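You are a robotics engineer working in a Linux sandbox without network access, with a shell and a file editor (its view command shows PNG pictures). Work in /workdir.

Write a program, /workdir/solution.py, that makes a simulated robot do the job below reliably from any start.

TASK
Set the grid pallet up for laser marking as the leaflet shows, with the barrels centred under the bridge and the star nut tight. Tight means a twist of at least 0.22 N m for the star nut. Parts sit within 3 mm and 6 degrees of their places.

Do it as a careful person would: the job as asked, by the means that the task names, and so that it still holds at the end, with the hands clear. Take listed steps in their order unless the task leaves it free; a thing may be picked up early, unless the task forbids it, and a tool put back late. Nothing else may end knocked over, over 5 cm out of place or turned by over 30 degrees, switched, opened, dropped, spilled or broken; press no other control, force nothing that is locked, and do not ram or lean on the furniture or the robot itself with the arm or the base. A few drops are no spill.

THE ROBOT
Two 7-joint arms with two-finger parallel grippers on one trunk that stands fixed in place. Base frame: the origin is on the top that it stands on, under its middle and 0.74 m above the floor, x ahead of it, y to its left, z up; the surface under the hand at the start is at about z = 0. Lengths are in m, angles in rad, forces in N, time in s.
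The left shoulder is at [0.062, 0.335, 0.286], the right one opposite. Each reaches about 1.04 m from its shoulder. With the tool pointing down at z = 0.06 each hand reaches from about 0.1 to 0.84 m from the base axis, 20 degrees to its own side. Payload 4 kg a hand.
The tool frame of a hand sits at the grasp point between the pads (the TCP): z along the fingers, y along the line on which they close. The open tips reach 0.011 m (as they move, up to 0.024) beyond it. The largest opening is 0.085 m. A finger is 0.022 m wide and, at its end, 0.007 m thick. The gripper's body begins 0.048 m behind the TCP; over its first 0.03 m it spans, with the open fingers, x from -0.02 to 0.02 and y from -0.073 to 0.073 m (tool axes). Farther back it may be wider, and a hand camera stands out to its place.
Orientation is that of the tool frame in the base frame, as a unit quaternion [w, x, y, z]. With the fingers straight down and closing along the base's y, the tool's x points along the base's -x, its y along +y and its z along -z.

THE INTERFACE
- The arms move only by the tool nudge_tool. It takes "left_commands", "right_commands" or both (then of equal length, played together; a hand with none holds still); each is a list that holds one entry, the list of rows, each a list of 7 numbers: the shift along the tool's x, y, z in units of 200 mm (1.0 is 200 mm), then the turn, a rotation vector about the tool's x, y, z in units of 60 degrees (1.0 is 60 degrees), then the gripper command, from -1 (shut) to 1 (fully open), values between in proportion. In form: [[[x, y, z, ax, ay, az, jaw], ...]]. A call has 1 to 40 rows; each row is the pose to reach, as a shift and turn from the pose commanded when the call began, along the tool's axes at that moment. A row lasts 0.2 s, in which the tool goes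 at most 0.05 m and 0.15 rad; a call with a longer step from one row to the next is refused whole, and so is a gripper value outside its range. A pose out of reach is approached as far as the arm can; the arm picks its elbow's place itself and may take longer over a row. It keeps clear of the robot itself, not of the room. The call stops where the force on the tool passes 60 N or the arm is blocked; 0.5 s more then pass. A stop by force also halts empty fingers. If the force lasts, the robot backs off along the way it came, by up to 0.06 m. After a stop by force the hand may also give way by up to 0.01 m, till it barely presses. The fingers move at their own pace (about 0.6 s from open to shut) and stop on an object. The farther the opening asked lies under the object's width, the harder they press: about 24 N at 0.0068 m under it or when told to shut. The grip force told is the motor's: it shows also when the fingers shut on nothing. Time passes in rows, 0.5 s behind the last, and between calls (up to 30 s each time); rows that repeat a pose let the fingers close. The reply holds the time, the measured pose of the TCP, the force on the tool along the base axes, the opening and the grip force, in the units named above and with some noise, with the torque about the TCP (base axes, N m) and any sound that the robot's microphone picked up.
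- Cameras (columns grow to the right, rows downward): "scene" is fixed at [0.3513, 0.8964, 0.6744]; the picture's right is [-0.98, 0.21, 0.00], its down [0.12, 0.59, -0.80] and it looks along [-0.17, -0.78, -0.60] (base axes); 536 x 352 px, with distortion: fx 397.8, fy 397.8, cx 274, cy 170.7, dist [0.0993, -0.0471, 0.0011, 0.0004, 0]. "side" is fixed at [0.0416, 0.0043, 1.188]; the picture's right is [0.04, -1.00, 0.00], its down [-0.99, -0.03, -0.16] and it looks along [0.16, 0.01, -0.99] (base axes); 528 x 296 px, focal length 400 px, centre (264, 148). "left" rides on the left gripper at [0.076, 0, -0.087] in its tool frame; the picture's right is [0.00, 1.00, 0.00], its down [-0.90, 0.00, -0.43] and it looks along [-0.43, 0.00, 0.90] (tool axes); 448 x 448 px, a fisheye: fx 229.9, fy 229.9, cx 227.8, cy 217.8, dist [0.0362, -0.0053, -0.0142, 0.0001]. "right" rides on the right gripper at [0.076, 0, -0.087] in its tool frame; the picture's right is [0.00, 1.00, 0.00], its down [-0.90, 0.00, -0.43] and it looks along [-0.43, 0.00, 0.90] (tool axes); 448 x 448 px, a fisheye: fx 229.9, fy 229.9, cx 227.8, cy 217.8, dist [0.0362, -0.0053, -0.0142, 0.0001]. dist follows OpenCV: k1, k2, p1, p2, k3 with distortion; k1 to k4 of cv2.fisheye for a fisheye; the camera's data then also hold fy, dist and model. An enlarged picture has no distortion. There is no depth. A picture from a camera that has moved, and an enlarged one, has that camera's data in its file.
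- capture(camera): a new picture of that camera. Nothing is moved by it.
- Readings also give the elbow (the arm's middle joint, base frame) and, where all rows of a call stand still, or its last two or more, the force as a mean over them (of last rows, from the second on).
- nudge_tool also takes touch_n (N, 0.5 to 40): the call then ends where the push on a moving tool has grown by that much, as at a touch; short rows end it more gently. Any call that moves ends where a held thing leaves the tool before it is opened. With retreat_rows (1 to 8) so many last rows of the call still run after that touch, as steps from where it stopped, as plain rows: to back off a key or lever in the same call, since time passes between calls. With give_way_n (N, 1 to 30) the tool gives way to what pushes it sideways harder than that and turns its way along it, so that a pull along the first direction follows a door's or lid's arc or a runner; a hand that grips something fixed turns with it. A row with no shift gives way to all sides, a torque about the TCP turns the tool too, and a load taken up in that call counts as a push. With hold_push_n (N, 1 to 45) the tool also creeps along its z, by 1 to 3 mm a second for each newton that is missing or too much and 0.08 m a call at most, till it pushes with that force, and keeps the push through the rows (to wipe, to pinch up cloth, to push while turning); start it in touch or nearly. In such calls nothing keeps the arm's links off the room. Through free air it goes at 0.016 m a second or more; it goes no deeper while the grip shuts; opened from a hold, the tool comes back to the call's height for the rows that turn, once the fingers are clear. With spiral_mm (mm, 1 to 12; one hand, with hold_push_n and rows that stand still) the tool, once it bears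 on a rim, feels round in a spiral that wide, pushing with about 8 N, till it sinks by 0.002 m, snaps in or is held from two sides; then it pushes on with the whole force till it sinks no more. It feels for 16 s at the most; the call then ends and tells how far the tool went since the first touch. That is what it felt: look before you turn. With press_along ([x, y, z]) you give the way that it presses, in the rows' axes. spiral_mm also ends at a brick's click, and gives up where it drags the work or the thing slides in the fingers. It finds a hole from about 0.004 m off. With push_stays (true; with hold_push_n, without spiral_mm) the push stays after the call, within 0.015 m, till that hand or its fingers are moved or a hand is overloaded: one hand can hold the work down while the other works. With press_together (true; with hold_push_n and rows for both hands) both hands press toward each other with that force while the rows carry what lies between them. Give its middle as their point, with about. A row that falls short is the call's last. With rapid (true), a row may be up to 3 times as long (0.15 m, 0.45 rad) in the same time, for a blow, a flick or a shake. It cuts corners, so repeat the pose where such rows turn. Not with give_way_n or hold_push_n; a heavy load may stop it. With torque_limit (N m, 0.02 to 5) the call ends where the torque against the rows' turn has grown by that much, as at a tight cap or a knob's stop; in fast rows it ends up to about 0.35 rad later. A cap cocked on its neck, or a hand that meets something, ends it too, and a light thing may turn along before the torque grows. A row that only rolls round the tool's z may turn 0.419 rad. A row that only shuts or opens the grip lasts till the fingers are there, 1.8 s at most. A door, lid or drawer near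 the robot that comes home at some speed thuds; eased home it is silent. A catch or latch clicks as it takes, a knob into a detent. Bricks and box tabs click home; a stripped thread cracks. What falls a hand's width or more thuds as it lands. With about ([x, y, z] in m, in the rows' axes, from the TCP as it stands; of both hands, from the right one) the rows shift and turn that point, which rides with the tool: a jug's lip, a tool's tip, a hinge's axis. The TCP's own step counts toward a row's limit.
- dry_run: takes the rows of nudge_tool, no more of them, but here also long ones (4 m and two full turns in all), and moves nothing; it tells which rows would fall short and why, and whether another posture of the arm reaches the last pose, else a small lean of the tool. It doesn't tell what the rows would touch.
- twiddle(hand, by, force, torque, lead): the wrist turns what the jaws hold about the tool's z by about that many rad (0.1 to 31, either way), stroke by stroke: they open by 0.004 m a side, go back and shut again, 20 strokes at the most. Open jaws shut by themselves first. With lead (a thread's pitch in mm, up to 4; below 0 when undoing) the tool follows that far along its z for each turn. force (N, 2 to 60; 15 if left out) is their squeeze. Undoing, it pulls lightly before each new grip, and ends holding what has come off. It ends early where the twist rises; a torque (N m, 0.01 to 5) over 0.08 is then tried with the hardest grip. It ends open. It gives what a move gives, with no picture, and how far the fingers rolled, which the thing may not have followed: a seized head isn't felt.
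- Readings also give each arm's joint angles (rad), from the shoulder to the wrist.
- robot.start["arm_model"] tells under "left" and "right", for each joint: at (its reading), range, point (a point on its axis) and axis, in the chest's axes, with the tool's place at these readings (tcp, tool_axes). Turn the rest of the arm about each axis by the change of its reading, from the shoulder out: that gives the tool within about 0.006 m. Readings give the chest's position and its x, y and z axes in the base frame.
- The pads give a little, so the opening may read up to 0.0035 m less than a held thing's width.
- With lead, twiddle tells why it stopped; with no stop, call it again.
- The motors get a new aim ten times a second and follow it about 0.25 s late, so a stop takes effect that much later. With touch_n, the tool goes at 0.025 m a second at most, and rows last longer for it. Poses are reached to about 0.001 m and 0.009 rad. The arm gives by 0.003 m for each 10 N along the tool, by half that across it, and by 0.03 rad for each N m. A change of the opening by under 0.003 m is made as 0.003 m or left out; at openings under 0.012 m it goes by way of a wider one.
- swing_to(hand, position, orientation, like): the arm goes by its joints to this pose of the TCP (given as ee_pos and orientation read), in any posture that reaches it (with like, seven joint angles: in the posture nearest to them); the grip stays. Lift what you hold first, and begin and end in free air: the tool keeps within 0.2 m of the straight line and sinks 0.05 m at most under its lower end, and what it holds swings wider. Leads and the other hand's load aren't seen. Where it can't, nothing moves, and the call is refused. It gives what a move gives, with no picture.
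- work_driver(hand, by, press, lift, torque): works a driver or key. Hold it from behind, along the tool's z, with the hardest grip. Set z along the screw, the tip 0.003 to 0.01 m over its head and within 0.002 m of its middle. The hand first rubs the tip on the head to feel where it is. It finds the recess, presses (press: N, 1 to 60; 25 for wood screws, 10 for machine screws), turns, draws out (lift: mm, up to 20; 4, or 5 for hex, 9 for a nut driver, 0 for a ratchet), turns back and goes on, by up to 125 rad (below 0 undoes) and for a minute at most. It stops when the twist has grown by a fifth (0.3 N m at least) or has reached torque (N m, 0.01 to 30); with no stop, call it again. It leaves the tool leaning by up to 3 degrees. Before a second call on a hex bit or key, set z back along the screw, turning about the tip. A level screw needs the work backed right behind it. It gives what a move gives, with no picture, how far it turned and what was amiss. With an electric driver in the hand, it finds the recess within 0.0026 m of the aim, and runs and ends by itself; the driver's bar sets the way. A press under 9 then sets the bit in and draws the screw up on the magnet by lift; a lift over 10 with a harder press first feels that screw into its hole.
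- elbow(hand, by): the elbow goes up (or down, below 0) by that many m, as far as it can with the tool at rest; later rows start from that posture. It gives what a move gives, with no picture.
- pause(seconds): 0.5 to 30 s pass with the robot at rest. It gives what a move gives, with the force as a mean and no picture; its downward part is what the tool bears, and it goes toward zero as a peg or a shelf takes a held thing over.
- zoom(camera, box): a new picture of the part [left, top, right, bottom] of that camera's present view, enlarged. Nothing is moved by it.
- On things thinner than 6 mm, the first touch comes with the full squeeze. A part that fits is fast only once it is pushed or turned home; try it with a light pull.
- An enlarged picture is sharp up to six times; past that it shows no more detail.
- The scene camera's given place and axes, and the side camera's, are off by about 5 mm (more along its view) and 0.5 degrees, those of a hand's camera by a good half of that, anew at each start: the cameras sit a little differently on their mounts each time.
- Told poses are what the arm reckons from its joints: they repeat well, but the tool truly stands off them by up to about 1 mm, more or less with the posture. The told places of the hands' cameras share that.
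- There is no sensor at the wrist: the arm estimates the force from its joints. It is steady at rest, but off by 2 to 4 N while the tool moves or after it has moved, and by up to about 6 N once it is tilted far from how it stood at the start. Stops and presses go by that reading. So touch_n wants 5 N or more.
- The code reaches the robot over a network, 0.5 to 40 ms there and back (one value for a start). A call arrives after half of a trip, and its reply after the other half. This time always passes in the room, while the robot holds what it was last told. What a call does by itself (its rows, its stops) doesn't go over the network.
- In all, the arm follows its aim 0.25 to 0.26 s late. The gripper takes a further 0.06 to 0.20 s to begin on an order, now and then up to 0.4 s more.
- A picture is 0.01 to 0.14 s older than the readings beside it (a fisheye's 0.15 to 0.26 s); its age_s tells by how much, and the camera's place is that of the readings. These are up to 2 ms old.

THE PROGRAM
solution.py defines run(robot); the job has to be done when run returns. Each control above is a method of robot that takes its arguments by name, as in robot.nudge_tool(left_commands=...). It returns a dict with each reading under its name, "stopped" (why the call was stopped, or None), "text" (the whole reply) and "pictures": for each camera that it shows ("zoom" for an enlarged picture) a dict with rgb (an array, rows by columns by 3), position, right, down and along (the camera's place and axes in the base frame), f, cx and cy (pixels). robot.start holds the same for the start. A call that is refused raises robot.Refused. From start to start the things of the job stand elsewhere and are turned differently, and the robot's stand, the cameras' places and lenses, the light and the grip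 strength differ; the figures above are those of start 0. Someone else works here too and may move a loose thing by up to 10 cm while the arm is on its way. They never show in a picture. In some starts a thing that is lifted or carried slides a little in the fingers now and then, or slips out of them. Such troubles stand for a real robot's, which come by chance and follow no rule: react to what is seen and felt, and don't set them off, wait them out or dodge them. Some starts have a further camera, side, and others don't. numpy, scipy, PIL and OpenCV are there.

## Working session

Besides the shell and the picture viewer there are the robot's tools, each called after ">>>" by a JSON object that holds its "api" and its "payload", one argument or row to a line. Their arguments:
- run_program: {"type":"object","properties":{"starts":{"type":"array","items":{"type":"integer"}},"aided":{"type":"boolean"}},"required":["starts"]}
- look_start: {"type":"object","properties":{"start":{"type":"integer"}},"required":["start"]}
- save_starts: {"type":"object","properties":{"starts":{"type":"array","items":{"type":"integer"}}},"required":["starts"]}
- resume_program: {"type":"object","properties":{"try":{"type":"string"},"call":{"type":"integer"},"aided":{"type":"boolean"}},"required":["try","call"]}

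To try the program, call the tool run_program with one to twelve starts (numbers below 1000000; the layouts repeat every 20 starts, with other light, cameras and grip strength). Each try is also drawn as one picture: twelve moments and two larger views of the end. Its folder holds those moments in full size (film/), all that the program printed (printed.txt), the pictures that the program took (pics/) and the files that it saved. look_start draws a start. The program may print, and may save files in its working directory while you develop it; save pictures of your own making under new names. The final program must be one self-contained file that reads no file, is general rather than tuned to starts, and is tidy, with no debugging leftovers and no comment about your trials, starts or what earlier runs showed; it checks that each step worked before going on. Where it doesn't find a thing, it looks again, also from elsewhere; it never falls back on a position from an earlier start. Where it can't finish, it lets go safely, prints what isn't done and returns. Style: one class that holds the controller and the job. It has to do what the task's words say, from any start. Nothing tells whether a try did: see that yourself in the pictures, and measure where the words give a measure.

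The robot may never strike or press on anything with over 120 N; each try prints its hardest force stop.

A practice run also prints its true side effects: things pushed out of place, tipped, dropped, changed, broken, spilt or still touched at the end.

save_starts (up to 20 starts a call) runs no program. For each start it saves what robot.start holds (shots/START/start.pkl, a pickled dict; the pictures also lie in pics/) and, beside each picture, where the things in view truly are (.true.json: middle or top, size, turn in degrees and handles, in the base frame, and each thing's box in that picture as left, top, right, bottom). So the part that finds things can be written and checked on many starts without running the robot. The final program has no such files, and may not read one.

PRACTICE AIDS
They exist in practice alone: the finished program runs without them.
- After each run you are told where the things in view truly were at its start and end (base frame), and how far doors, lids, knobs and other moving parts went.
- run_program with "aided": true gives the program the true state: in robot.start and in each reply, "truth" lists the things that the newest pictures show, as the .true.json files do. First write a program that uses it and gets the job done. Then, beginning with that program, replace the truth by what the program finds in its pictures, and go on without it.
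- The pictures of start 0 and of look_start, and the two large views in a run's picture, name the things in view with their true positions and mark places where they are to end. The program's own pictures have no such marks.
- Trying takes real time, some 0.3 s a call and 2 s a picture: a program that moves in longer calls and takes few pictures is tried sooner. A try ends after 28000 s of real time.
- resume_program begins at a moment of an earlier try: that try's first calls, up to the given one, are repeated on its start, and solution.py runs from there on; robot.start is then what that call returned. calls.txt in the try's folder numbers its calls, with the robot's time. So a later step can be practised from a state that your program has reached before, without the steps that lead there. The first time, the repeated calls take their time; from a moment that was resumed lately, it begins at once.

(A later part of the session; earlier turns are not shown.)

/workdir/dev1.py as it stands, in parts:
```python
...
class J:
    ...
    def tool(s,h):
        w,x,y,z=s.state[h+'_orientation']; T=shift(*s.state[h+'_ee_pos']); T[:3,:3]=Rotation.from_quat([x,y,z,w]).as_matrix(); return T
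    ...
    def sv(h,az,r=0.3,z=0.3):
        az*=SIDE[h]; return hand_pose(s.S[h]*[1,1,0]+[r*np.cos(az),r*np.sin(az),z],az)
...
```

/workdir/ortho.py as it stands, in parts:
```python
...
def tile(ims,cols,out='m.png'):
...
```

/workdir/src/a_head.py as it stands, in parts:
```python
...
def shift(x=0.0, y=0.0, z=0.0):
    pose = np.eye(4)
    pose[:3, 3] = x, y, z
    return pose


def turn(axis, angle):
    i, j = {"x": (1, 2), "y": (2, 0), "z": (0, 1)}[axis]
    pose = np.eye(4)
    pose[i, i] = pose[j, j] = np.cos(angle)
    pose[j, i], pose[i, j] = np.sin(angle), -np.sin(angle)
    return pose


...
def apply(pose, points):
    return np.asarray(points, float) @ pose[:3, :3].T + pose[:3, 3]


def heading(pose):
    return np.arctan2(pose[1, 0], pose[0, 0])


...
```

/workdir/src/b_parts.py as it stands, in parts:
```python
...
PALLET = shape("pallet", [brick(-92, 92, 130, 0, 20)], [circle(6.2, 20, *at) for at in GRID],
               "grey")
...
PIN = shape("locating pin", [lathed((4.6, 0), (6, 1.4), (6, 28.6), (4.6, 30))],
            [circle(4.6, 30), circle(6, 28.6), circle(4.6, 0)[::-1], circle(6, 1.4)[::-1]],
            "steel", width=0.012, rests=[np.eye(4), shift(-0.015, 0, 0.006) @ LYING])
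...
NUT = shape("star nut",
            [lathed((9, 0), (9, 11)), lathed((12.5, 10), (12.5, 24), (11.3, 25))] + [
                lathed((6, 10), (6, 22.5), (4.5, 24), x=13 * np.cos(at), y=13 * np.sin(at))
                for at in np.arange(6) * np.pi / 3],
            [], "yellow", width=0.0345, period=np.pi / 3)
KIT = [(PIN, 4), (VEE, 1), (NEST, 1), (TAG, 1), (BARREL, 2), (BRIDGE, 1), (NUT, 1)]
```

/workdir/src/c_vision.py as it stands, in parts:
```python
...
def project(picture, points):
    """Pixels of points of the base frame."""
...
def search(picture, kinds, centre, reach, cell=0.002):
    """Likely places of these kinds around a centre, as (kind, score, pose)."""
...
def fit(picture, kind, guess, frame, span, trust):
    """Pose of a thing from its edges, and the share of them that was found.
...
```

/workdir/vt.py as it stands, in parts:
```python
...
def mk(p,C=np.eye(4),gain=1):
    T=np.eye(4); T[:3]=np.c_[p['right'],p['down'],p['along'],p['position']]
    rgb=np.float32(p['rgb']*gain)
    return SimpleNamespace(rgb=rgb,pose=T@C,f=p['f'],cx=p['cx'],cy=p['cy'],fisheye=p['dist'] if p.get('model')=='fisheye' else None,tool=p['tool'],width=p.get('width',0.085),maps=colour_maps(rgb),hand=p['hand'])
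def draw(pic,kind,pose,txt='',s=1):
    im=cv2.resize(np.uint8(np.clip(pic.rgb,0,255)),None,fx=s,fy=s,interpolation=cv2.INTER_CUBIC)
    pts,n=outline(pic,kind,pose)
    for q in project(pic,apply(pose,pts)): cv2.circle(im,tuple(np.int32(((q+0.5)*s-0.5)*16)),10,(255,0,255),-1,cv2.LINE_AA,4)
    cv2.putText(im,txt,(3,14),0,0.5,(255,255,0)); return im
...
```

```bash
cd /workdir && cat src/c_vision.py && cat dev1.py && cat vt.py vt1.py
```

```text
# -------------------------------------------------------------------------------------- vision

def project(picture, points):
    """Pixels of points of the base frame."""
    x, y, z = np.moveaxis((points - picture.pose[:3, 3]) @ picture.pose[:3, :3], -1, 0)
    if picture.fisheye is None:
        scale = picture.f / np.maximum(z, 1e-3)
    else:
        aside = np.hypot(x, y) + 1e-9
        angle = np.minimum(np.arctan2(aside, z), 1.2)
        scale = picture.f * angle * np.polyval([*picture.fisheye[::-1], 1], angle ** 2) / aside
    return np.stack([picture.cx + scale * x, picture.cy + scale * y], axis=-1)


def in_view(picture, points, margin=0.0):
    """Which points lie in the picture and not behind the robot's own fingers."""
    pixels = project(picture, points)
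    size = np.array(picture.rgb.shape[1::-1])
    seen = ((pixels > 3) & (pixels < size - 4)).all(axis=-1)
    if picture.fisheye is not None:
        seen &= np.linalg.norm(pixels - (picture.cx, picture.cy), axis=-1) < 0.52 * size[0]
    to_tool = np.linalg.inv(picture.tool)
    eye = apply(to_tool, picture.pose[:3, 3])
    rays = apply(to_tool, points) - eye + 1e-9
    tip, half = tip_reach(picture.width), picture.width / 2 + 0.0008
    for low, high in (((-0.011, half, -0.1), (0.011, half + 0.013, tip)),
                      ((-0.011, -half - 0.013, -0.1), (0.011, -half, tip)),
                      ((-0.018, -0.075, -0.1), (0.018, 0.075, tip - 0.04))):
        a, b = (np.array(low) - margin - eye) / rays, (np.array(high) + margin - eye) / rays
        enter, leave = np.minimum(a, b).max(axis=-1), np.maximum(a, b).min(axis=-1)
        seen &= (enter > leave) | (enter > 1) | (leave < 0)
    return seen


def colour_at(picture, points, image=None):
    """What the picture, or an image of its size, shows at points of the base frame."""
    pixels = np.atleast_2d(project(picture, points)).astype(np.float32)
    maps = pixels if pixels.ndim == 3 else pixels[None]
    values = cv2.remap(picture.rgb if image is None else image, maps[..., 0], maps[..., 1],
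                       cv2.INTER_LINEAR, borderMode=cv2.BORDER_REPLICATE)
    return values if pixels.ndim == 3 else values[0]


def colour_maps(rgb):
    """How much each pixel looks like the mat, a painted part, bare steel or black plastic."""
    def ramp(value, low, high):
        return np.clip((value - low) / (high - low), 0, 1)

    r, g, b = np.moveaxis(cv2.GaussianBlur(rgb, (0, 0), 0.6), -1, 0)
    total = r + g + b + 20
    maps = {"red": ramp((r - 2 * g + b) / total, 0.1, 0.4) * ramp((r - b) / total, 0.0, 0.15),
            "blue": ramp((b - np.maximum(r, g)) / total, 0.05, 0.22),
            "yellow": ramp((np.minimum(r, 1.3 * g) - b) / total, 0.08, 0.22)}
    maps["yellow"] *= 1 - ramp((r - 2 * g + b) / total, 0.15, 0.3)
    maps["mat"] = ramp((g - r) / (g + r + 12), 0.07, 0.2) * (1 - maps["blue"])
    maps["grey"] = np.clip(1 - sum(maps.values()), 0, 1)
    on_mat = g[maps["mat"] > 0.9]
    light = ramp(total / 3 / (np.median(on_mat) if on_mat.size > 500 else 110), 0.7, 0.95)
    maps["steel"], maps["dark"] = maps["grey"] * light, maps["grey"] * (1 - light)
    maps["sheet"] = 1 - maps["mat"]
    return maps


def stencils(kind, pose, cell):
    """Weights over a thing's footprint and over a band around it, for cv2.filter2D."""
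    size = int((np.linalg.norm(apply(pose, kind.corners)[:, :2], axis=1).max() + 0.016) / cell)
    body = np.zeros((2 * size + 1,) * 2, np.uint8)
    for solid in kind.solids:
        hull = cv2.convexHull(np.float32(apply(pose, solid)[:, :2] / cell + size))
        cv2.fillConvexPoly(body, np.int32(hull * 16), 1, shift=4)
    inside = ndimage.distance_transform_edt(body) * cell > 0.002
    outside = ndimage.distance_transform_edt(1 - body) * cell
    band = (outside > 0.003) & (outside < 0.012)
    if kind is LEAFLET:         # only its front edge and its two corners stand on the mat
        y, x = (np.indices(body.shape) - size) * cell
        depth = x * pose[0, 0] + y * pose[1, 0]
        band &= depth < 0.02
        band = band * np.where(depth > 0, 8.0, 1.0)
    return np.float32(inside / inside.sum()), np.float32(band / band.sum())


def search(picture, kinds, centre, reach, cell=0.002):
    """Likely places of these kinds around a centre, as (kind, score, pose)."""
    steps = np.arange(-reach, reach + cell / 2, cell)
    found = []
    for kind in kinds:
        level = 0.0 if kind is LEAFLET else TOP
        points = np.stack(np.broadcast_arrays(centre[0] + steps, centre[1] + steps[:, None], level),
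                          axis=-1)
        eye = picture.pose[:3, 3]
        if kind is kinds[0] or LEAFLET in kinds:
            steep = np.linalg.norm(points[..., :2] - eye[:2], axis=-1) < 1.6 * eye[2]
            seen = np.float32(steep & in_view(picture, points, 0.004))
        alike = colour_at(picture, points, picture.maps[kind.colour])
        unlike = 1 - colour_at(picture, points, picture.maps["grey"]) if kind is PIN else 1 - alike
        alike, unlike = (image * seen + 0.3 * (1 - seen) for image in (alike, unlike))
        for rest in kind.rests:
            radius = np.abs(apply(rest, kind.corners)[:, :2]).max()
            count = int(np.clip(kind.period * radius / 0.009, 4, 45))
            yaws = np.arange(count) * kind.period / count - kind.period / 2
            if kind is LEAFLET:
                yaws = np.arange(-0.4, 0.41, 0.04)
            elif kind is PIN and rest[2, 2] > 0.9:
                yaws = [0.0]
            best, best_yaw = np.full(seen.shape, -1.0), np.zeros(seen.shape)
            for yaw in yaws:
                inside, band = stencils(kind, turn("z", yaw) @ rest, cell)
                score = (cv2.filter2D(alike, -1, inside, borderType=cv2.BORDER_CONSTANT) - 1
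                         + cv2.filter2D(unlike, -1, band, borderType=cv2.BORDER_CONSTANT))
                best_yaw[score > best] = yaw
                best = np.maximum(best, score)
            best = cv2.GaussianBlur(best, (0, 0), 0.7)
            peaks = (best == ndimage.maximum_filter(best, int(0.02 / cell))) & (best > 0.4)
            height = apply(rest, kind.corners)[:, 2].max() - (0.001 if kind is PIN else 0.004)
            for row, column in np.argwhere(peaks):
                at = eye + (points[row, column] - eye) * (eye[2] - max(height, 0)) / (eye[2] - level)
                found.append((kind, best[row, column],
                              shift(*at[:2]) @ turn("z", best_yaw[row, column]) @ rest))
    return found


def outline(picture, kind, pose):
    """Points on the edges of a thing that the picture shows, and their outward pixel normals."""
    def normals_of(pixels):
        along = np.roll(pixels, -1, axis=0) - pixels
        length = np.linalg.norm(along, axis=1) + 1e-9
        return np.c_[along[:, 1], -along[:, 0]] / length[:, None], length

    hulls = []
    for solid in [] if kind is PALLET else kind.solids:
        pixels = project(picture, apply(pose, solid))
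        hulls.append(solid[cv2.convexHull(np.float32(pixels), returnPoints=False).ravel()])
    points, normals = [np.zeros((0, 3))], [np.zeros((0, 2))]
    for index, loop in enumerate(hulls + kind.rims):
        pixels = project(picture, apply(pose, loop))
        if index >= len(hulls) and cv2.contourArea(np.float32(pixels), oriented=True) > 0:
            continue
        normal, length = normals_of(pixels)
        ends = np.r_[0, np.cumsum(length)]
        count = int(np.clip(ends[-1] / 5, 12, 200))
        place = np.interp((np.arange(count) + 0.5) / count * ends[-1], ends, np.arange(len(ends)))
        edge = place.astype(int)
        point = loop[edge] + (np.roll(loop, -1, axis=0) - loop)[edge] * (place - edge)[:, None]
        beside = project(picture, apply(pose, point)) + 1.5 * normal[edge]
        keep = in_view(picture, apply(pose, point))
        for other in hulls if index < len(hulls) else []:
            if other is not loop:
                corners = project(picture, apply(pose, other))
                keep &= np.einsum("pci,ci->pc", beside[:, None] - corners,
                                  normals_of(corners)[0]).max(axis=1) > 0
        points.append(point[keep])
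        normals.append(normal[edge][keep])
    return np.vstack(points), np.vstack(normals)


def edge_finder(picture, kind):
    """A function that tells how strong the kind's edge is at pixels, across given normals."""
    if kind.coloured:
        image = 2.5 * picture.maps[kind.colour][..., None]
    else:
        image = np.log(picture.rgb + 15)
        image = image + 1.5 * (image - image.mean(axis=2, keepdims=True))
    slopes = [ndimage.gaussian_filter(image, (1.2, 1.2, 0), order=order)
              for order in ((0, 1, 0), (1, 0, 0))]

    def strength(pixels, normals):
        maps = np.float32(pixels)
        across = sum(cv2.remap(slope, maps[..., 0], maps[..., 1], cv2.INTER_LINEAR)
                     .reshape(*pixels.shape[:2], -1) * normals[..., axis, None]
                     for axis, slope in enumerate(slopes))
        return np.maximum(-across[..., 0], 0) if kind.coloured else np.linalg.norm(across, axis=-1)

    return strength


def fit(picture, kind, guess, frame, span, trust):
    """Pose of a thing from its edges, and the share of them that was found.

    The search covers `span` around the guess and `trust` is how far the thing may be expected to
    stand off it, both as shifts and turns in the axes of `frame`.
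    """
    strength = edge_finder(picture, kind)
    to_frame = np.linalg.inv(frame) @ guess
    points, normals = outline(picture, kind, guess)
    if len(points) < 12:
        return guess, 0.0

    def pixels_at(steps, points):
        poses = frame @ twist(steps) @ to_frame
        return project(picture, points @ np.swapaxes(poses[:, :3, :3], 1, 2) + poses[:, None, :3, 3])

    def pull(step, points, normals):
        """How many pixels each point moves across its edge for a change of the step."""
        pixels = pixels_at(step + np.vstack([np.zeros(6), 1e-4 * np.eye(6)]), points)
        return pixels[0], np.einsum("kpi,pi->pk", pixels[1:] - pixels[0], normals) / 1e-4

    def settle(step):
        for window in (6, 4, 3, 2.5, 2.5):
            points, normals = outline(picture, kind, frame @ twist(step) @ to_frame)
            if len(points) < 12:
                return 0.0, step
            pixels, slope = pull(step, points, normals)
            offsets = np.arange(-window, window + 0.01, 0.25)
            profile = strength(pixels[:, None] + offsets[:, None] * normals[:, None],
                               normals[:, None])
            peak = (profile * np.exp(-0.5 * (offsets / (1.5 * window)) ** 2)).argmax(axis=1)
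            height, miss = profile[np.arange(len(peak)), peak], offsets[peak]
            weight = height ** 2 / (height ** 2 + 0.1 ** 2) * (np.abs(miss) < window)
            change = np.zeros(6)
            for _ in range(4):
                heed = weight / (1 + ((miss - slope @ change) / (0.35 * window)) ** 2) / 4
                change = np.linalg.solve(slope.T * heed @ slope + np.diag(1 / trust ** 2),
                                         slope.T * heed @ miss - step / trust ** 2)
            step = step + change
        return np.mean(weight * np.exp(-0.5 * ((miss - slope @ change) / 1.5) ** 2)), step

    trust, few = np.array(trust, float), slice(None, None, len(points) // 120 + 1)
    points, normals = points[few], normals[few]
    pace = np.percentile(np.abs(pull(np.zeros(6), points, normals)[1]), 85, axis=0)
    counts = np.minimum(np.ceil(np.array(span) * pace / 3.5), 14).astype(int)
    steps = np.array(list(itertools.product(
        *[np.linspace(-s, s, 2 * n + 1) if n else [0.0] for s, n in zip(span, counts)])))
    seen = strength(pixels_at(steps, points), normals[None])
    scores = (seen / (seen + 0.1)).mean(axis=1)
    results = []
    while len(results) < 4 and scores.max() > 0:
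        step = steps[scores.argmax()]
        results.append(settle(step))
        scores[(np.abs(steps - step) * pace).max(axis=1) < 9] = 0
    share, step = max(results, key=lambda result: result[0], default=(0.0, np.zeros(6)))
    return frame @ twist(step) @ to_frame, share

def project(p,P):
    d=np.asarray(P,float)-p['position']
    x,y,z=d@p['right'],d@p['down'],d@p['along']
    if p.get('model')=='fisheye':
        r=np.hypot(x,y)+1e-12; t=np.arctan2(r,z); k=p['dist']
        td=t*(1+k[0]*t**2+k[1]*t**4+k[2]*t**6+k[3]*t**8)
        a,b=x/r*td,y/r*td
    else:
        a,b=x/z,y/z
        if p.get('model')=='radial':
            k1,k2,p1,p2,k3=p['dist']; r2=a*a+b*b; s=1+k1*r2+k2*r2**2+k3*r2**3
            a,b=a*s+2*p1*a*b+p2*(r2+2*a*a),b*s+p1*(r2+2*b*b)+2*p2*a*b
    return np.stack([p['cx']+p['f']*a,p['cy']+p.get('fy',p['f'])*b],-1)
import pickle,time
from PIL import Image
class J:
    def __init__(s,robot):
        s.robot=robot; s.state=dict(robot.start); s.opening={h:0.085 for h in HANDS}
        m=robot.start['arm_model']['left']; P=np.array(m['point'])
        s.L=[np.linalg.norm(P[3]-P[1]),np.linalg.norm(P[5]-P[3]),np.linalg.norm(m['tcp']-P[5])]
        s.S={h:np.r_[robot.start['arm_model'][h]['point'][0][:2],0]+robot.start['chest position'] for h in HANDS}
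    def call(s,name,**kw):
        r=getattr(s.robot,name)(**kw); s.state.update(r); return r
    def tool(s,h):
        w,x,y,z=s.state[h+'_orientation']; T=shift(*s.state[h+'_ee_pos']); T[:3,:3]=Rotation.from_quat([x,y,z,w]).as_matrix(); return T
    def posture(s,h,T):
        a,b,c=s.L; d=T[:3,3]-c*T[:3,2]-s.S[h]
        bend=np.arccos(np.clip((d@d-a*a-b*b)/(2*a*b),-1,1)); az=np.arctan2(d[1],d[0])
        lift=np.arctan2(np.hypot(d[0],d[1]),d[2])-np.arctan2(b*np.sin(bend),a+b*np.cos(bend))
        M=(turn('y',-lift-bend)@turn('z',-az)@T@turn('z',np.pi))[:3,:3]
        return np.array([az,lift,bend,np.arctan2(M[1,2],M[0,2]),np.arccos(M[2,2]),np.arctan2(M[2,1],-M[2,0])])
    def frames(s,h,q):
        E=shift(*s.S[h])@turn('z',q[0])@turn('y',q[1])@shift(z=s.L[0]); W=E@turn('y',q[2])@shift(z=s.L[1])
        return E,W,W@turn('z',q[3])@turn('y',q[4])@turn('z',q[5]+np.pi)@shift(z=s.L[2])
    def swing(s,h,T):
        q=s.posture(h,T); g=SIDE[h]; x,y,z,w=Rotation.from_matrix(T[:3,:3]).as_quat()
        s.call('swing_to',hand=h,position=T[:3,3].tolist(),orientation=[w,x,y,z],like=[-g*q[0],q[1],0,q[2],g*q[3],q[4],g*q[5]])
    def rows(s,h,poses):
        T=s.tool(h); return [[*(step_between(T,P)/np.repeat([0.2,np.pi/3],3)).tolist(),s.opening[h]/0.0425-1] for P in poses]
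    def go(s,h,T):
        q0,q1=s.posture(h,s.tool(h)),s.posture(h,T)
        u=np.linspace(0,1,60); P=[s.frames(h,q0+(q1-q0)*t)[2] for t in u]
        d=np.array([step_between(a,b) for a,b in zip(P,P[1:])]); c=np.r_[0,np.cumsum(np.maximum(np.linalg.norm(d[:,:3],axis=1)/0.04,np.linalg.norm(d[:,3:],axis=1)/0.13))]
        n=int(np.ceil(c[-1])); P=[s.frames(h,q0+(q1-q0)*t)[2] for t in np.interp(np.arange(1,n+1)/n*c[-1],c,u)]
        for i in range(0,n,20):
            r=s.call('nudge_tool',**{h+'_commands':[s.rows(h,P[i:i+20])]})
        e1=step_between(T,s.tool(h))
        s.call('pause',seconds=0.5); e2=step_between(T,s.tool(h))
        0 and print(h,s.state['clock'],r['stopped'],q1.round(2),s.state[h+'_joint angles'],'elbow off',np.linalg.norm(s.frames(h,q1)[0][:3,3]-s.state[h+'_elbow']).round(3),(e1*1e3).round(1),(e2*1e3).round(1))
def run(robot):
    s=J(robot); out=[]
    def shot(h,name,zooms=()):
        p=dict(robot.capture(camera=h)['pictures'][h]); p.update(hand=h,tool=s.tool(h),name=name); out.append(p)
        for b in zooms:
            p=dict(robot.zoom(camera=h,box=b)['pictures']['zoom']); p.update(hand=h,tool=s.tool(h),name=name+'z'); out.append(p)
    def sv(h,az,r=0.3,z=0.3):
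        az*=SIDE[h]; return hand_pose(s.S[h]*[1,1,0]+[r*np.cos(az),r*np.sin(az),z],az)
    for h in HANDS:
        s.swing(h,sv(h,0,0.36)); s.call('pause',seconds=0.5); shot(h,'s0')
    for h in HANDS:
        s.go(h,sv(h,1.0)); shot(h,'s1')
    from_lib=dict(robot.start['pictures']['left'])
    def zoomat(h,P,half,name):
        T=s.tool(h); p=dict(from_lib); R=T[:3,:3]
        p.update(position=apply(T,[0.076,0,-0.087]),right=R[:,1],down=R@[-0.903,0,-0.43],along=R@[-0.43,0,0.903])
        q=project(p,P); hh=np.arctan(half/np.linalg.norm(P-p['position']))*230
        p=dict(robot.zoom(camera=h,box=[int(x) for x in np.clip([q[0]-hh,q[1]-hh,q[0]+hh,q[1]+hh],0,447)])['pictures']['zoom']); p.update(hand=h,tool=T,name=name,width=s.state[h+'_width']); out.append(p)
    tr=robot.start['truth']; tr=tr['things'] if isinstance(tr,dict) else tr
    b=[t for t in tr if t['name']=='sensor barrel'][0]['centre']; pal=np.array([b[0]+0.08,b[1]+0.347,0.02])
    for h in HANDS:
        s.go(h,sv(h,-1.15)); shot(h,'s2')
        s.go(h,sv(h,-0.6,0.42)); shot(h,'s3')
        az=np.arctan2(*(pal-s.S[h])[1::-1])
        for k,(y,z) in enumerate(((-1.8,0.2),(0,0.14),(1.8,0.2))):
            y+=az; s.go(h,hand_pose(pal+[-0.04*np.cos(y),-0.04*np.sin(y),z],y)); zoomat(h,pal,0.14,'cal')
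        for t in tr:
            P=np.array(t['centre']); r=[np.hypot(*(P-s.S[g])[:2]) for g in HANDS]
            best=HANDS[int(np.argmin([x if x>0.26 else 9 for x in r]))]
            if best!=h or t['name']=='leaflet' or max(r)>0.66 and min(r)<=0.26 or min(r)<0.14 or P[0]<0.1: continue
            az=np.arctan2(*(P-s.S[h])[1::-1]); y=np.radians(t['yaw'])+(np.pi/2 if t['name']=='sensor barrel' else 0)
            y=az+(y-az+np.pi/2)%np.pi-np.pi/2
            if P[0]>pal[0]+0.06 and abs(P[1]-pal[1])<0.3: continue
            w={'locating pin':0.03,'sensor barrel':0.036,'plate nest':0.056,'vee block':0.058,'blank tag':0.068,'clamp bridge':0.038,'star nut':0.054}[t['name']]
            s.opening[h]=w
            s.go(h,hand_pose([P[0],P[1],0.16],y)); s.go(h,hand_pose([P[0],P[1],0.08],y)); zoomat(h,P,max(t['size'])/2+0.025,t['name']); out[-1]['true']=t
            s.go(h,hand_pose([P[0],P[1],0.16],y))
        s.opening[h]=0.085
        s.go(h,sv(h,1.1))
    pickle.dump(dict(pics=out,truth=tr,pal=pal),open('sv.pkl','wb'))
import pickle,glob,time,sys
exec(open('src/a_head.py').read()+open('src/b_parts.py').read()+open('src/c_vision.py').read())
from PIL import Image
from ortho import tile
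np.set_printoptions(precision=2,suppress=True,linewidth=170)
def mk(p,C=np.eye(4),gain=1):
    T=np.eye(4); T[:3]=np.c_[p['right'],p['down'],p['along'],p['position']]
    rgb=np.float32(p['rgb']*gain)
    return SimpleNamespace(rgb=rgb,pose=T@C,f=p['f'],cx=p['cx'],cy=p['cy'],fisheye=p['dist'] if p.get('model')=='fisheye' else None,tool=p['tool'],width=p.get('width',0.085),maps=colour_maps(rgb),hand=p['hand'])
def draw(pic,kind,pose,txt='',s=1):
    im=cv2.resize(np.uint8(np.clip(pic.rgb,0,255)),None,fx=s,fy=s,interpolation=cv2.INTER_CUBIC)
    pts,n=outline(pic,kind,pose)
    for q in project(pic,apply(pose,pts)): cv2.circle(im,tuple(np.int32(((q+0.5)*s-0.5)*16)),10,(255,0,255),-1,cv2.LINE_AA,4)
    cv2.putText(im,txt,(3,14),0,0.5,(255,255,0)); return im
def calib(pics,pal):
    obs=[]
    H=np.c_[GRID*MM,np.full(24,TOP)]
    for p in pics:
        T,sh=fit(p,PALLET,pal,pal,(0.014,0.014,0,0,0,0.06),(0.02,0.02,0.02,0.03,0.03,0.1))
        obs.append((p,apply(np.linalg.inv(p.pose)@T,H),sh))
    def res(x):
        P=apply(shift(x[6],x[7])@turn('z',x[8]),H); out=[]
        for p,c,_ in obs:
            T=p.pose@twist(x[:6]); d=c@T[:3,:3].T
            out.append((T[:3,3]+d*((TOP-T[2,3])/d[:,2:])-P)[:,:2].ravel()/MM)
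        return np.r_[np.concatenate(out),x[:3]/0.004,x[3:6]/0.006]
    s=least_squares(res,np.r_[np.zeros(6),pal[:2,3],0],x_scale=1e-3)
    p=pics[0]; g=np.median(colour_at(p,apply(pal,H+[0.02,0.02,0])),axis=0)
    return twist(s.x[:6]),s.x,s.fun.std(),[o[2] for o in obs],g.mean()/g
exec(open('vt.py').read())
out={}
for f in sorted(glob.glob('runs/008*/sv.pkl')):
    d=pickle.load(open(f,'rb')); out[f]={}
    for h in HANDS:
        t=time.time()
        C,x,e,sh,g=calib([mk(p) for p in d['pics'] if p['hand']==h and p['name']=='cal'],shift(*d['pal'][:2]))
        print(f[9:16],h[0],x[:6]*1e3,(x[6:8]-d['pal'][:2])*1e3,round(x[8]*1e3,1),round(e,2),np.array(sh),g,round(time.time()-t,1))
        out[f][h]=(C,g,x)
pickle.dump(out,open('cals.pkl','wb'))
```

```bash
cd /workdir && cat ortho.py mont.py && ls runs runs/008_start20 | head -60 && python3 -c "
import pickle,glob
d=pickle.load(open(sorted(glob.glob('runs/008*/sv.pkl'))[0],'rb'))
print([ (p['hand'][0],p['name']) for p in d['pics']])
for t in d['truth']: print(t)
print({k:v for k,v in d['pics'][0].items() if k!='rgb'})
"; nproc
```

```text
from cal import *
def ortho(p,o,u,v,ur,vr,s,tick=10,gain=1):
    us=np.arange(ur[0],ur[1],1/s); vs=np.arange(vr[1],vr[0],-1/s)
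    P=np.array(o)+us[None,:,None]*np.array(u)*1e-3+vs[:,None,None]*np.array(v)*1e-3
    uv=project(p,P).astype(np.float32)
    im=cv2.remap(p['rgb'],uv[...,0],uv[...,1],cv2.INTER_CUBIC)
    if gain!=1: im=(255*(im/255.)**gain).astype(np.uint8)
    ov=im.copy()
    for a in range(int(np.ceil(ur[0]/tick))*tick,int(ur[1]),tick):
        x=int(round((a-ur[0])*s)); cv2.line(ov,(x,0),(x,len(vs)),(255,255,0),1); cv2.putText(im,str(a),(x+1,9),0,0.33,(255,0,255))
    for a in range(int(np.ceil(vr[0]/tick))*tick,int(vr[1]),tick):
        y=int(round((vr[1]-a)*s)); cv2.line(ov,(0,y),(len(us),y),(255,255,0),1); cv2.putText(im,str(a),(0,y-1),0,0.33,(255,0,255))
    return cv2.addWeighted(im,0.75,ov,0.25,0)
def tile(ims,cols,out='m.png'):
    rows=[ims[i:i+cols] for i in range(0,len(ims),cols)]
    W=max(sum(i.shape[1] for i in r) for r in rows); H=sum(max(i.shape[0] for i in r) for r in rows)
    M=np.zeros((H,W,3),np.uint8); y=0
    for r in rows:
        x=0
        for i in r: M[y:y+i.shape[0],x:x+i.shape[1]]=i; x+=i.shape[1]
        y+=max(i.shape[0] for i in r)
    Image.fromarray(M).save(out)
def L(n,r='004_start0',cal=True):
    p=pickle.load(open(f'runs/{r}/{n}.pkl','rb'))
    return fix(p,np.array([9e-4,4.26e-3,-2.8e-3,2e-4,-6.8e-3,1.2e-3])) if cal else p
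import sys,glob
from PIL import Image, ImageDraw
def mont(fs,out,cols=3,rot=0,scale=1,label=True):
    ims=[Image.open(f).convert('RGB') for f in fs]
    ims=[im.rotate(rot) for im in ims]
    ims=[im.resize((int(im.width*scale),int(im.height*scale)),Image.LANCZOS) for im in ims]
    w=max(i.width for i in ims);h=max(i.height for i in ims)
    M=Image.new('RGB',(w*cols,h*((len(ims)+cols-1)//cols)))
    d=ImageDraw.Draw(M)
    for i,im in enumerate(ims):
        M.paste(im,((i%cols)*w,(i//cols)*h))
        if label: d.text(((i%cols)*w+3,(i//cols)*h+2),'/'.join(fs[i].split('/')[-3:]),fill=(255,0,255))
    M.save(out)
if __name__=='__main__':
    mont(sys.argv[4:],'/workdir/m.png',int(sys.argv[1]),int(sys.argv[2]),float(sys.argv[3]))
runs:
002_start0
003_start0
004_start0
005_start0
006_start0
007_start3
008_start20
008_start21
008_start22
008_start24
008_start26
008_start29
008_start31
008_start32
008_start34
008_start35
008_start37
008_start38

runs/008_start20:
calls.txt
film
film.png
pics
printed.txt
solution.py
sv.pkl
[('l', 's0'), ('r', 's0'), ('l', 's1'), ('r', 's1'), ('l', 's2'), ('l', 's3'), ('l', 'cal'), ('l', 'cal'), ('l', 'cal'), ('l', 'locating pin'), ('l', 'plate nest'), ('l', 'vee block'), ('l', 'blank tag'), ('l', 'star nut'), ('r', 's2'), ('r', 's3'), ('r', 'cal'), ('r', 'cal'), ('r', 'cal'), ('r', 'locating pin'), ('r', 'clamp bridge')]
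{'name': 'locating pin', 'centre': [0.221, 0.047, 0.015], 'size': [0.012, 0.012, 0.03], 'yaw': -160.0, 'tilt': 0, 'foot_top_z': [0.0, 0.03]}
{'name': 'locating pin', 'centre': [0.436, 0.275, 0.015], 'size': [0.012, 0.012, 0.03], 'yaw': 73.0, 'tilt': 0, 'foot_top_z': [0.0, 0.03]}
{'name': 'locating pin', 'centre': [0.163, 0.281, 0.015], 'size': [0.012, 0.012, 0.03], 'yaw': 158.0, 'tilt': 0, 'foot_top_z': [0.0, 0.03]}
{'name': 'locating pin', 'centre': [0.208, 0.235, 0.015], 'size': [0.012, 0.012, 0.03], 'yaw': 168.0, 'tilt': 0, 'foot_top_z': [0.0, 0.03]}
{'name': 'sensor barrel', 'centre': [0.29, -0.347, 0.018], 'size': [0.018, 0.018, 0.07], 'yaw': -90.0, 'tilt': 90, 'foot_top_z': [0.008, 0.028]}
{'name': 'sensor barrel', 'centre': [0.29, -0.399, 0.018], 'size': [0.018, 0.018, 0.07], 'yaw': -90.0, 'tilt': 90, 'foot_top_z': [0.009, 0.027]}
{'name': 'plate nest', 'centre': [0.236, 0.137, 0.013], 'size': [0.119, 0.059, 0.026], 'yaw': -140.0, 'tilt': 0, 'foot_top_z': [0.0, 0.027]}
{'name': 'vee block', 'centre': [0.378, 0.402, 0.014], 'size': [0.148, 0.04, 0.028], 'yaw': -146.0, 'tilt': 0, 'foot_top_z': [0.0, 0.028]}
{'name': 'blank tag', 'centre': [0.293, -0.259, 0.016], 'size': [0.11, 0.05, 0.003], 'yaw': -87.0, 'tilt': 0, 'foot_top_z': [0.014, 0.017]}
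{'name': 'clamp bridge', 'centre': [0.457, -0.39, 0.01], 'size': [0.094, 0.02, 0.019], 'yaw': -16.0, 'tilt': 0, 'foot_top_z': [0.0, 0.019]}
{'name': 'star nut', 'centre': [0.146, -0.192, 0.013], 'size': [0.038, 0.035, 0.025], 'yaw': 39.0, 'tilt': 0, 'foot_top_z': [0.0, 0.025]}
{'name': 'leaflet', 'centre': [0.608, -0.025, 0.133], 'size': [0.42, 0.193, 0.265], 'yaw': -92.0, 'tilt': 0, 'foot_top_z': [0.0, 0.265]}
{'position': array([0.4962, 0.3303, 0.3862]), 'right': array([-0.0048, -1.    ,  0.0021]), 'down': array([-0.9023,  0.0052,  0.4312]), 'along': array([-4.312e-01,  3.000e-04, -9.023e-01]), 'f': 229.9, 'cx': 227.8, 'cy': 217.8, 'fy': 229.9, 'dist': array([ 0.0362, -0.0053, -0.0142,  0.0001]), 'model': 'fisheye', 'age_s': 0.189, 'hand': 'left', 'tool': array([[ 0.99999   , -0.00399596, -0.00200798,  0.4203    ],
       [-0.00400396, -0.999984  , -0.00399596,  0.3298    ],
       [-0.00199198,  0.00400396, -0.99999   ,  0.3002    ],
       [ 0.        ,  0.        ,  0.        ,  1.        ]]), 'name': 's0'}
2
```

View /workdir/start0/pics/000_side.png

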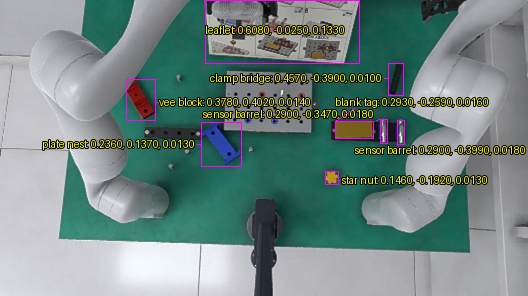

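View /workdir/start0/pics/000_scene.png

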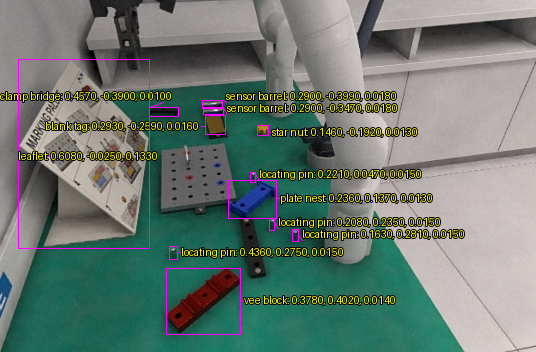

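```bash
cd /workdir && cat > vt2.py <<'E'
exec(open('vt.py').read())
cals=pickle.load(open('cals.pkl','rb'))
KINDS=[k for k,_ in KIT]
def truthpose(t):
    return np.array(t['centre'])
fs=sorted(glob.glob('runs/008*/sv.pkl'))
ims=[]
for f in fs[int(sys.argv[1]):int(sys.argv[2])]:
    d=pickle.load(open(f,'rb'))
    for p in d['pics']:
        if p['name'][0]!='s' or len(p['name'])!=2: continue
        C,g,x=cals[f][p['hand']]
        pic=mk(p,C,g); t=time.time()
        c=pic.pose[:2,3]-0.1*pic.tool[:2,0]
        found=search(pic,KINDS+[PALLET],c,0.42,0.0025)
        im=cv2.resize(np.uint8(np.clip(pic.rgb,0,255)),None,fx=1,fy=1)
        for k,s,P in found:
            ok=[t for t in d['truth'] if t['name']==k.name and np.hypot(*(apply(P,k.middle)[:2]-t['centre'][:2]))<0.015]
            if k is PALLET: ok=np.hypot(*(P[:2,3]-d['pal'][:2]))<0.02
            q=project(pic,apply(P,k.middle))
            cv2.putText(im,k.name.split()[-1][:2]+'%d'%(s*100),tuple(np.int32(q)+[4,0]),0,0.35,(255,255,0) if ok else (255,0,255))
        ims.append(im); print(f[9:16],p['hand'],p['name'],len(found),round(time.time()-t,1))
tile(ims,4)
E
python3 vt2.py 0 1
```

```text
start20 left s0 49 1.7
start20 right s0 74 1.7
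start20 left s1 13 1.7
start20 right s1 21 1.7
start20 left s2 83 1.8
start20 left s3 88 1.7
start20 right s2 85 1.7
start20 right s3 86 1.7
```

View /workdir/m.png

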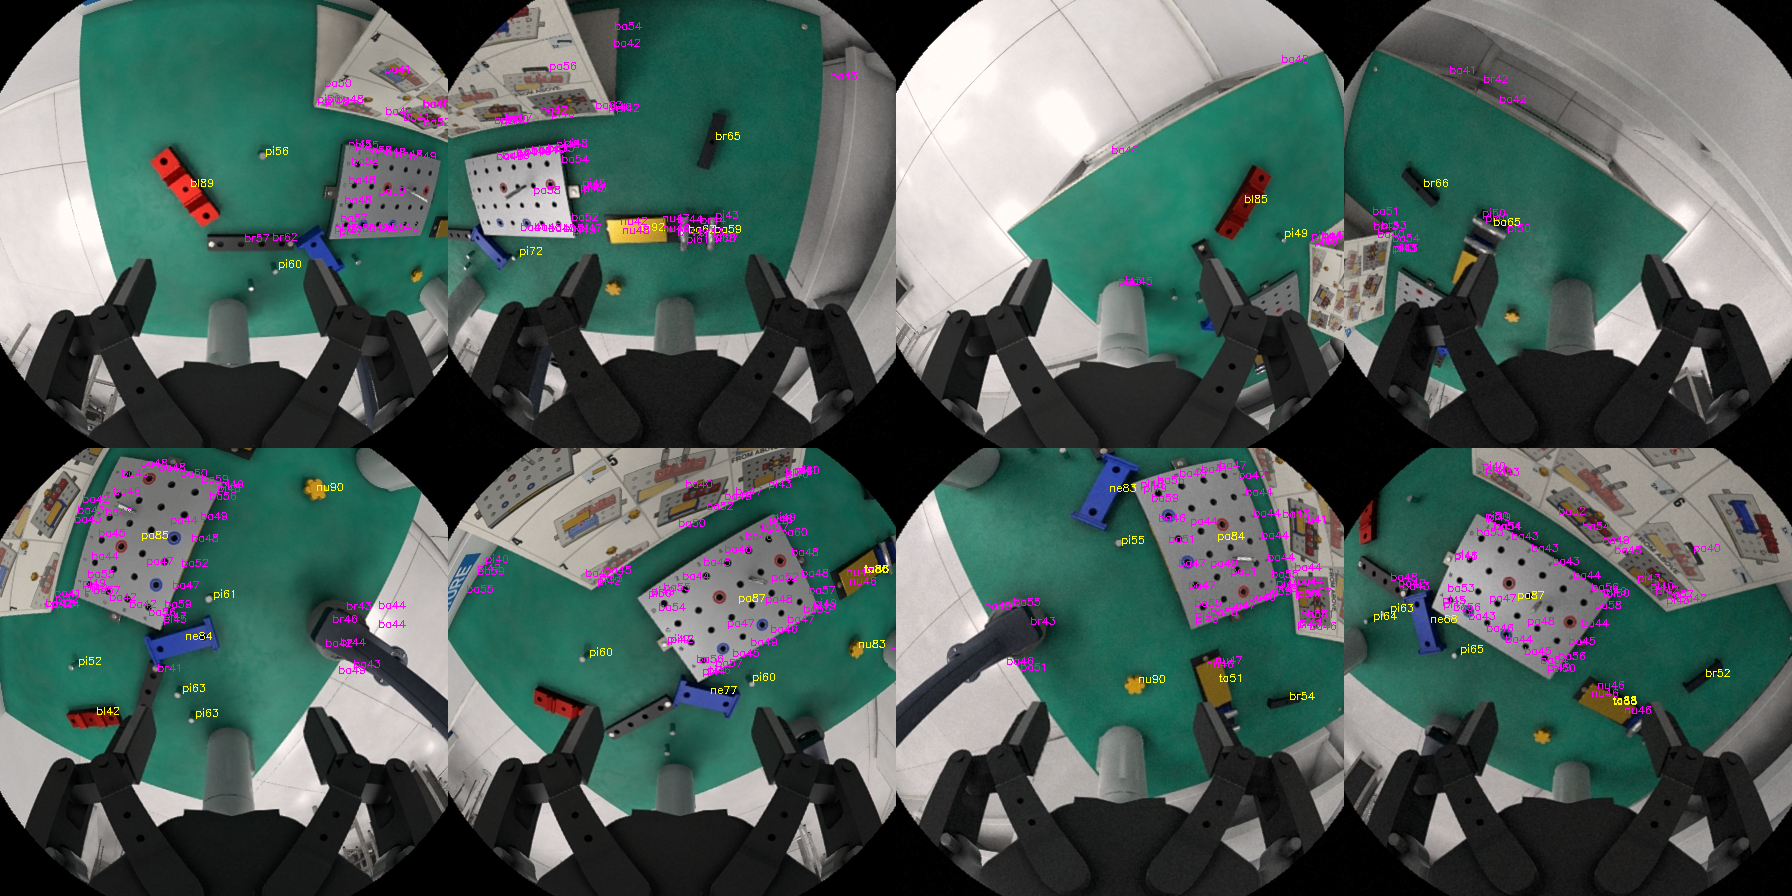

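```bash
cd /workdir && cat > vt3.py <<'E'
exec(open('vt.py').read())
cals=pickle.load(open('cals.pkl','rb'))
K={k.name:k for k,_ in KIT}
rng=np.random.default_rng(0)
ims=[]; stats={}
for f in sorted(glob.glob('runs/008*/sv.pkl')):
    d=pickle.load(open(f,'rb'))
    for p in d['pics']:
        if 'true' not in p: continue
        C,g,x=cals[f][p['hand']]; pic=mk(p,C,g); k=K[p['name']]; t=p['true']
        T=shift(*t['centre'][:2])@turn('z',np.radians(t['yaw']))@k.rests[0]
        G=shift(*rng.uniform(-.004,.004,2))@T@turn('z',rng.uniform(-.08,.08))
        t0=time.time()
        sy={PIN.name:0,NUT.name:0.3}.get(k.name,0.12)
        P,sh=fit(pic,k,G,G,(0.008,0.008,0,0,0,sy),(0.02,0.02,1e-4,1e-3,1e-3,0.3 if sy else 1e-3))
        e=(P[:2,3]-T[:2,3]-(x[6:8]-d['pal'][:2]))*1e3; ey=np.degrees((heading(P)-heading(T)+k.period/2)%k.period-k.period/2)
        stats.setdefault(k.name,[]).append([*e,ey if sy else 0,sh,time.time()-t0])
        ims.append((k.name,sh,draw(pic,k,P,'%s %.2f %s'%(f[14:16],sh,e.round(1)))))
for n,s in stats.items():
    s=np.array(s); print(n,len(s),'mean',s.mean(0),'std',s.std(0),'max',np.abs(s).max(0),'min share',s[:,3].min().round(2))
sel=[]
for n in stats:
    a=sorted([i for i in ims if i[0]==n],key=lambda i:i[1]); sel+=[a[0][2],a[1][2]]
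tile(sel,4)
E
python3 vt3.py
```

```text
locating pin 31 mean [-0.13  0.26  0.    0.68  0.03] std [0.52 0.54 0.   0.06 0.  ] max [1.48 1.47 0.   0.76 0.04] min share 0.55
plate nest 10 mean [-0.08  0.17  0.31  0.65  0.12] std [0.63 0.65 0.33 0.08 0.  ] max [1.05 1.24 0.82 0.76 0.12] min share 0.52
vee block 7 mean [-0.48 -0.45  0.04  0.87  0.06] std [0.31 0.29 0.25 0.02 0.  ] max [0.81 0.78 0.41 0.89 0.07] min share 0.84
blank tag 8 mean [-0.02  0.06 -0.12  0.73  0.02] std [0.49 0.54 0.39 0.15 0.  ] max [0.7  1.01 0.76 0.9  0.02] min share 0.51
star nut 10 mean [-0.31  0.36  0.3   0.8   0.13] std [0.83 0.76 0.48 0.03 0.01] max [1.21 1.4  0.9  0.84 0.14] min share 0.75
clamp bridge 9 mean [ 0.14 -0.04  0.14  0.83  0.06] std [0.36 0.23 0.38 0.04 0.  ] max [0.48 0.38 0.59 0.88 0.06] min share 0.74
sensor barrel 6 mean [1.88 1.74 0.06 0.19 0.04] std [8.93 6.25 6.73 0.05 0.  ] max [10.93  7.54  8.91  0.29  0.04] min share 0.11
```

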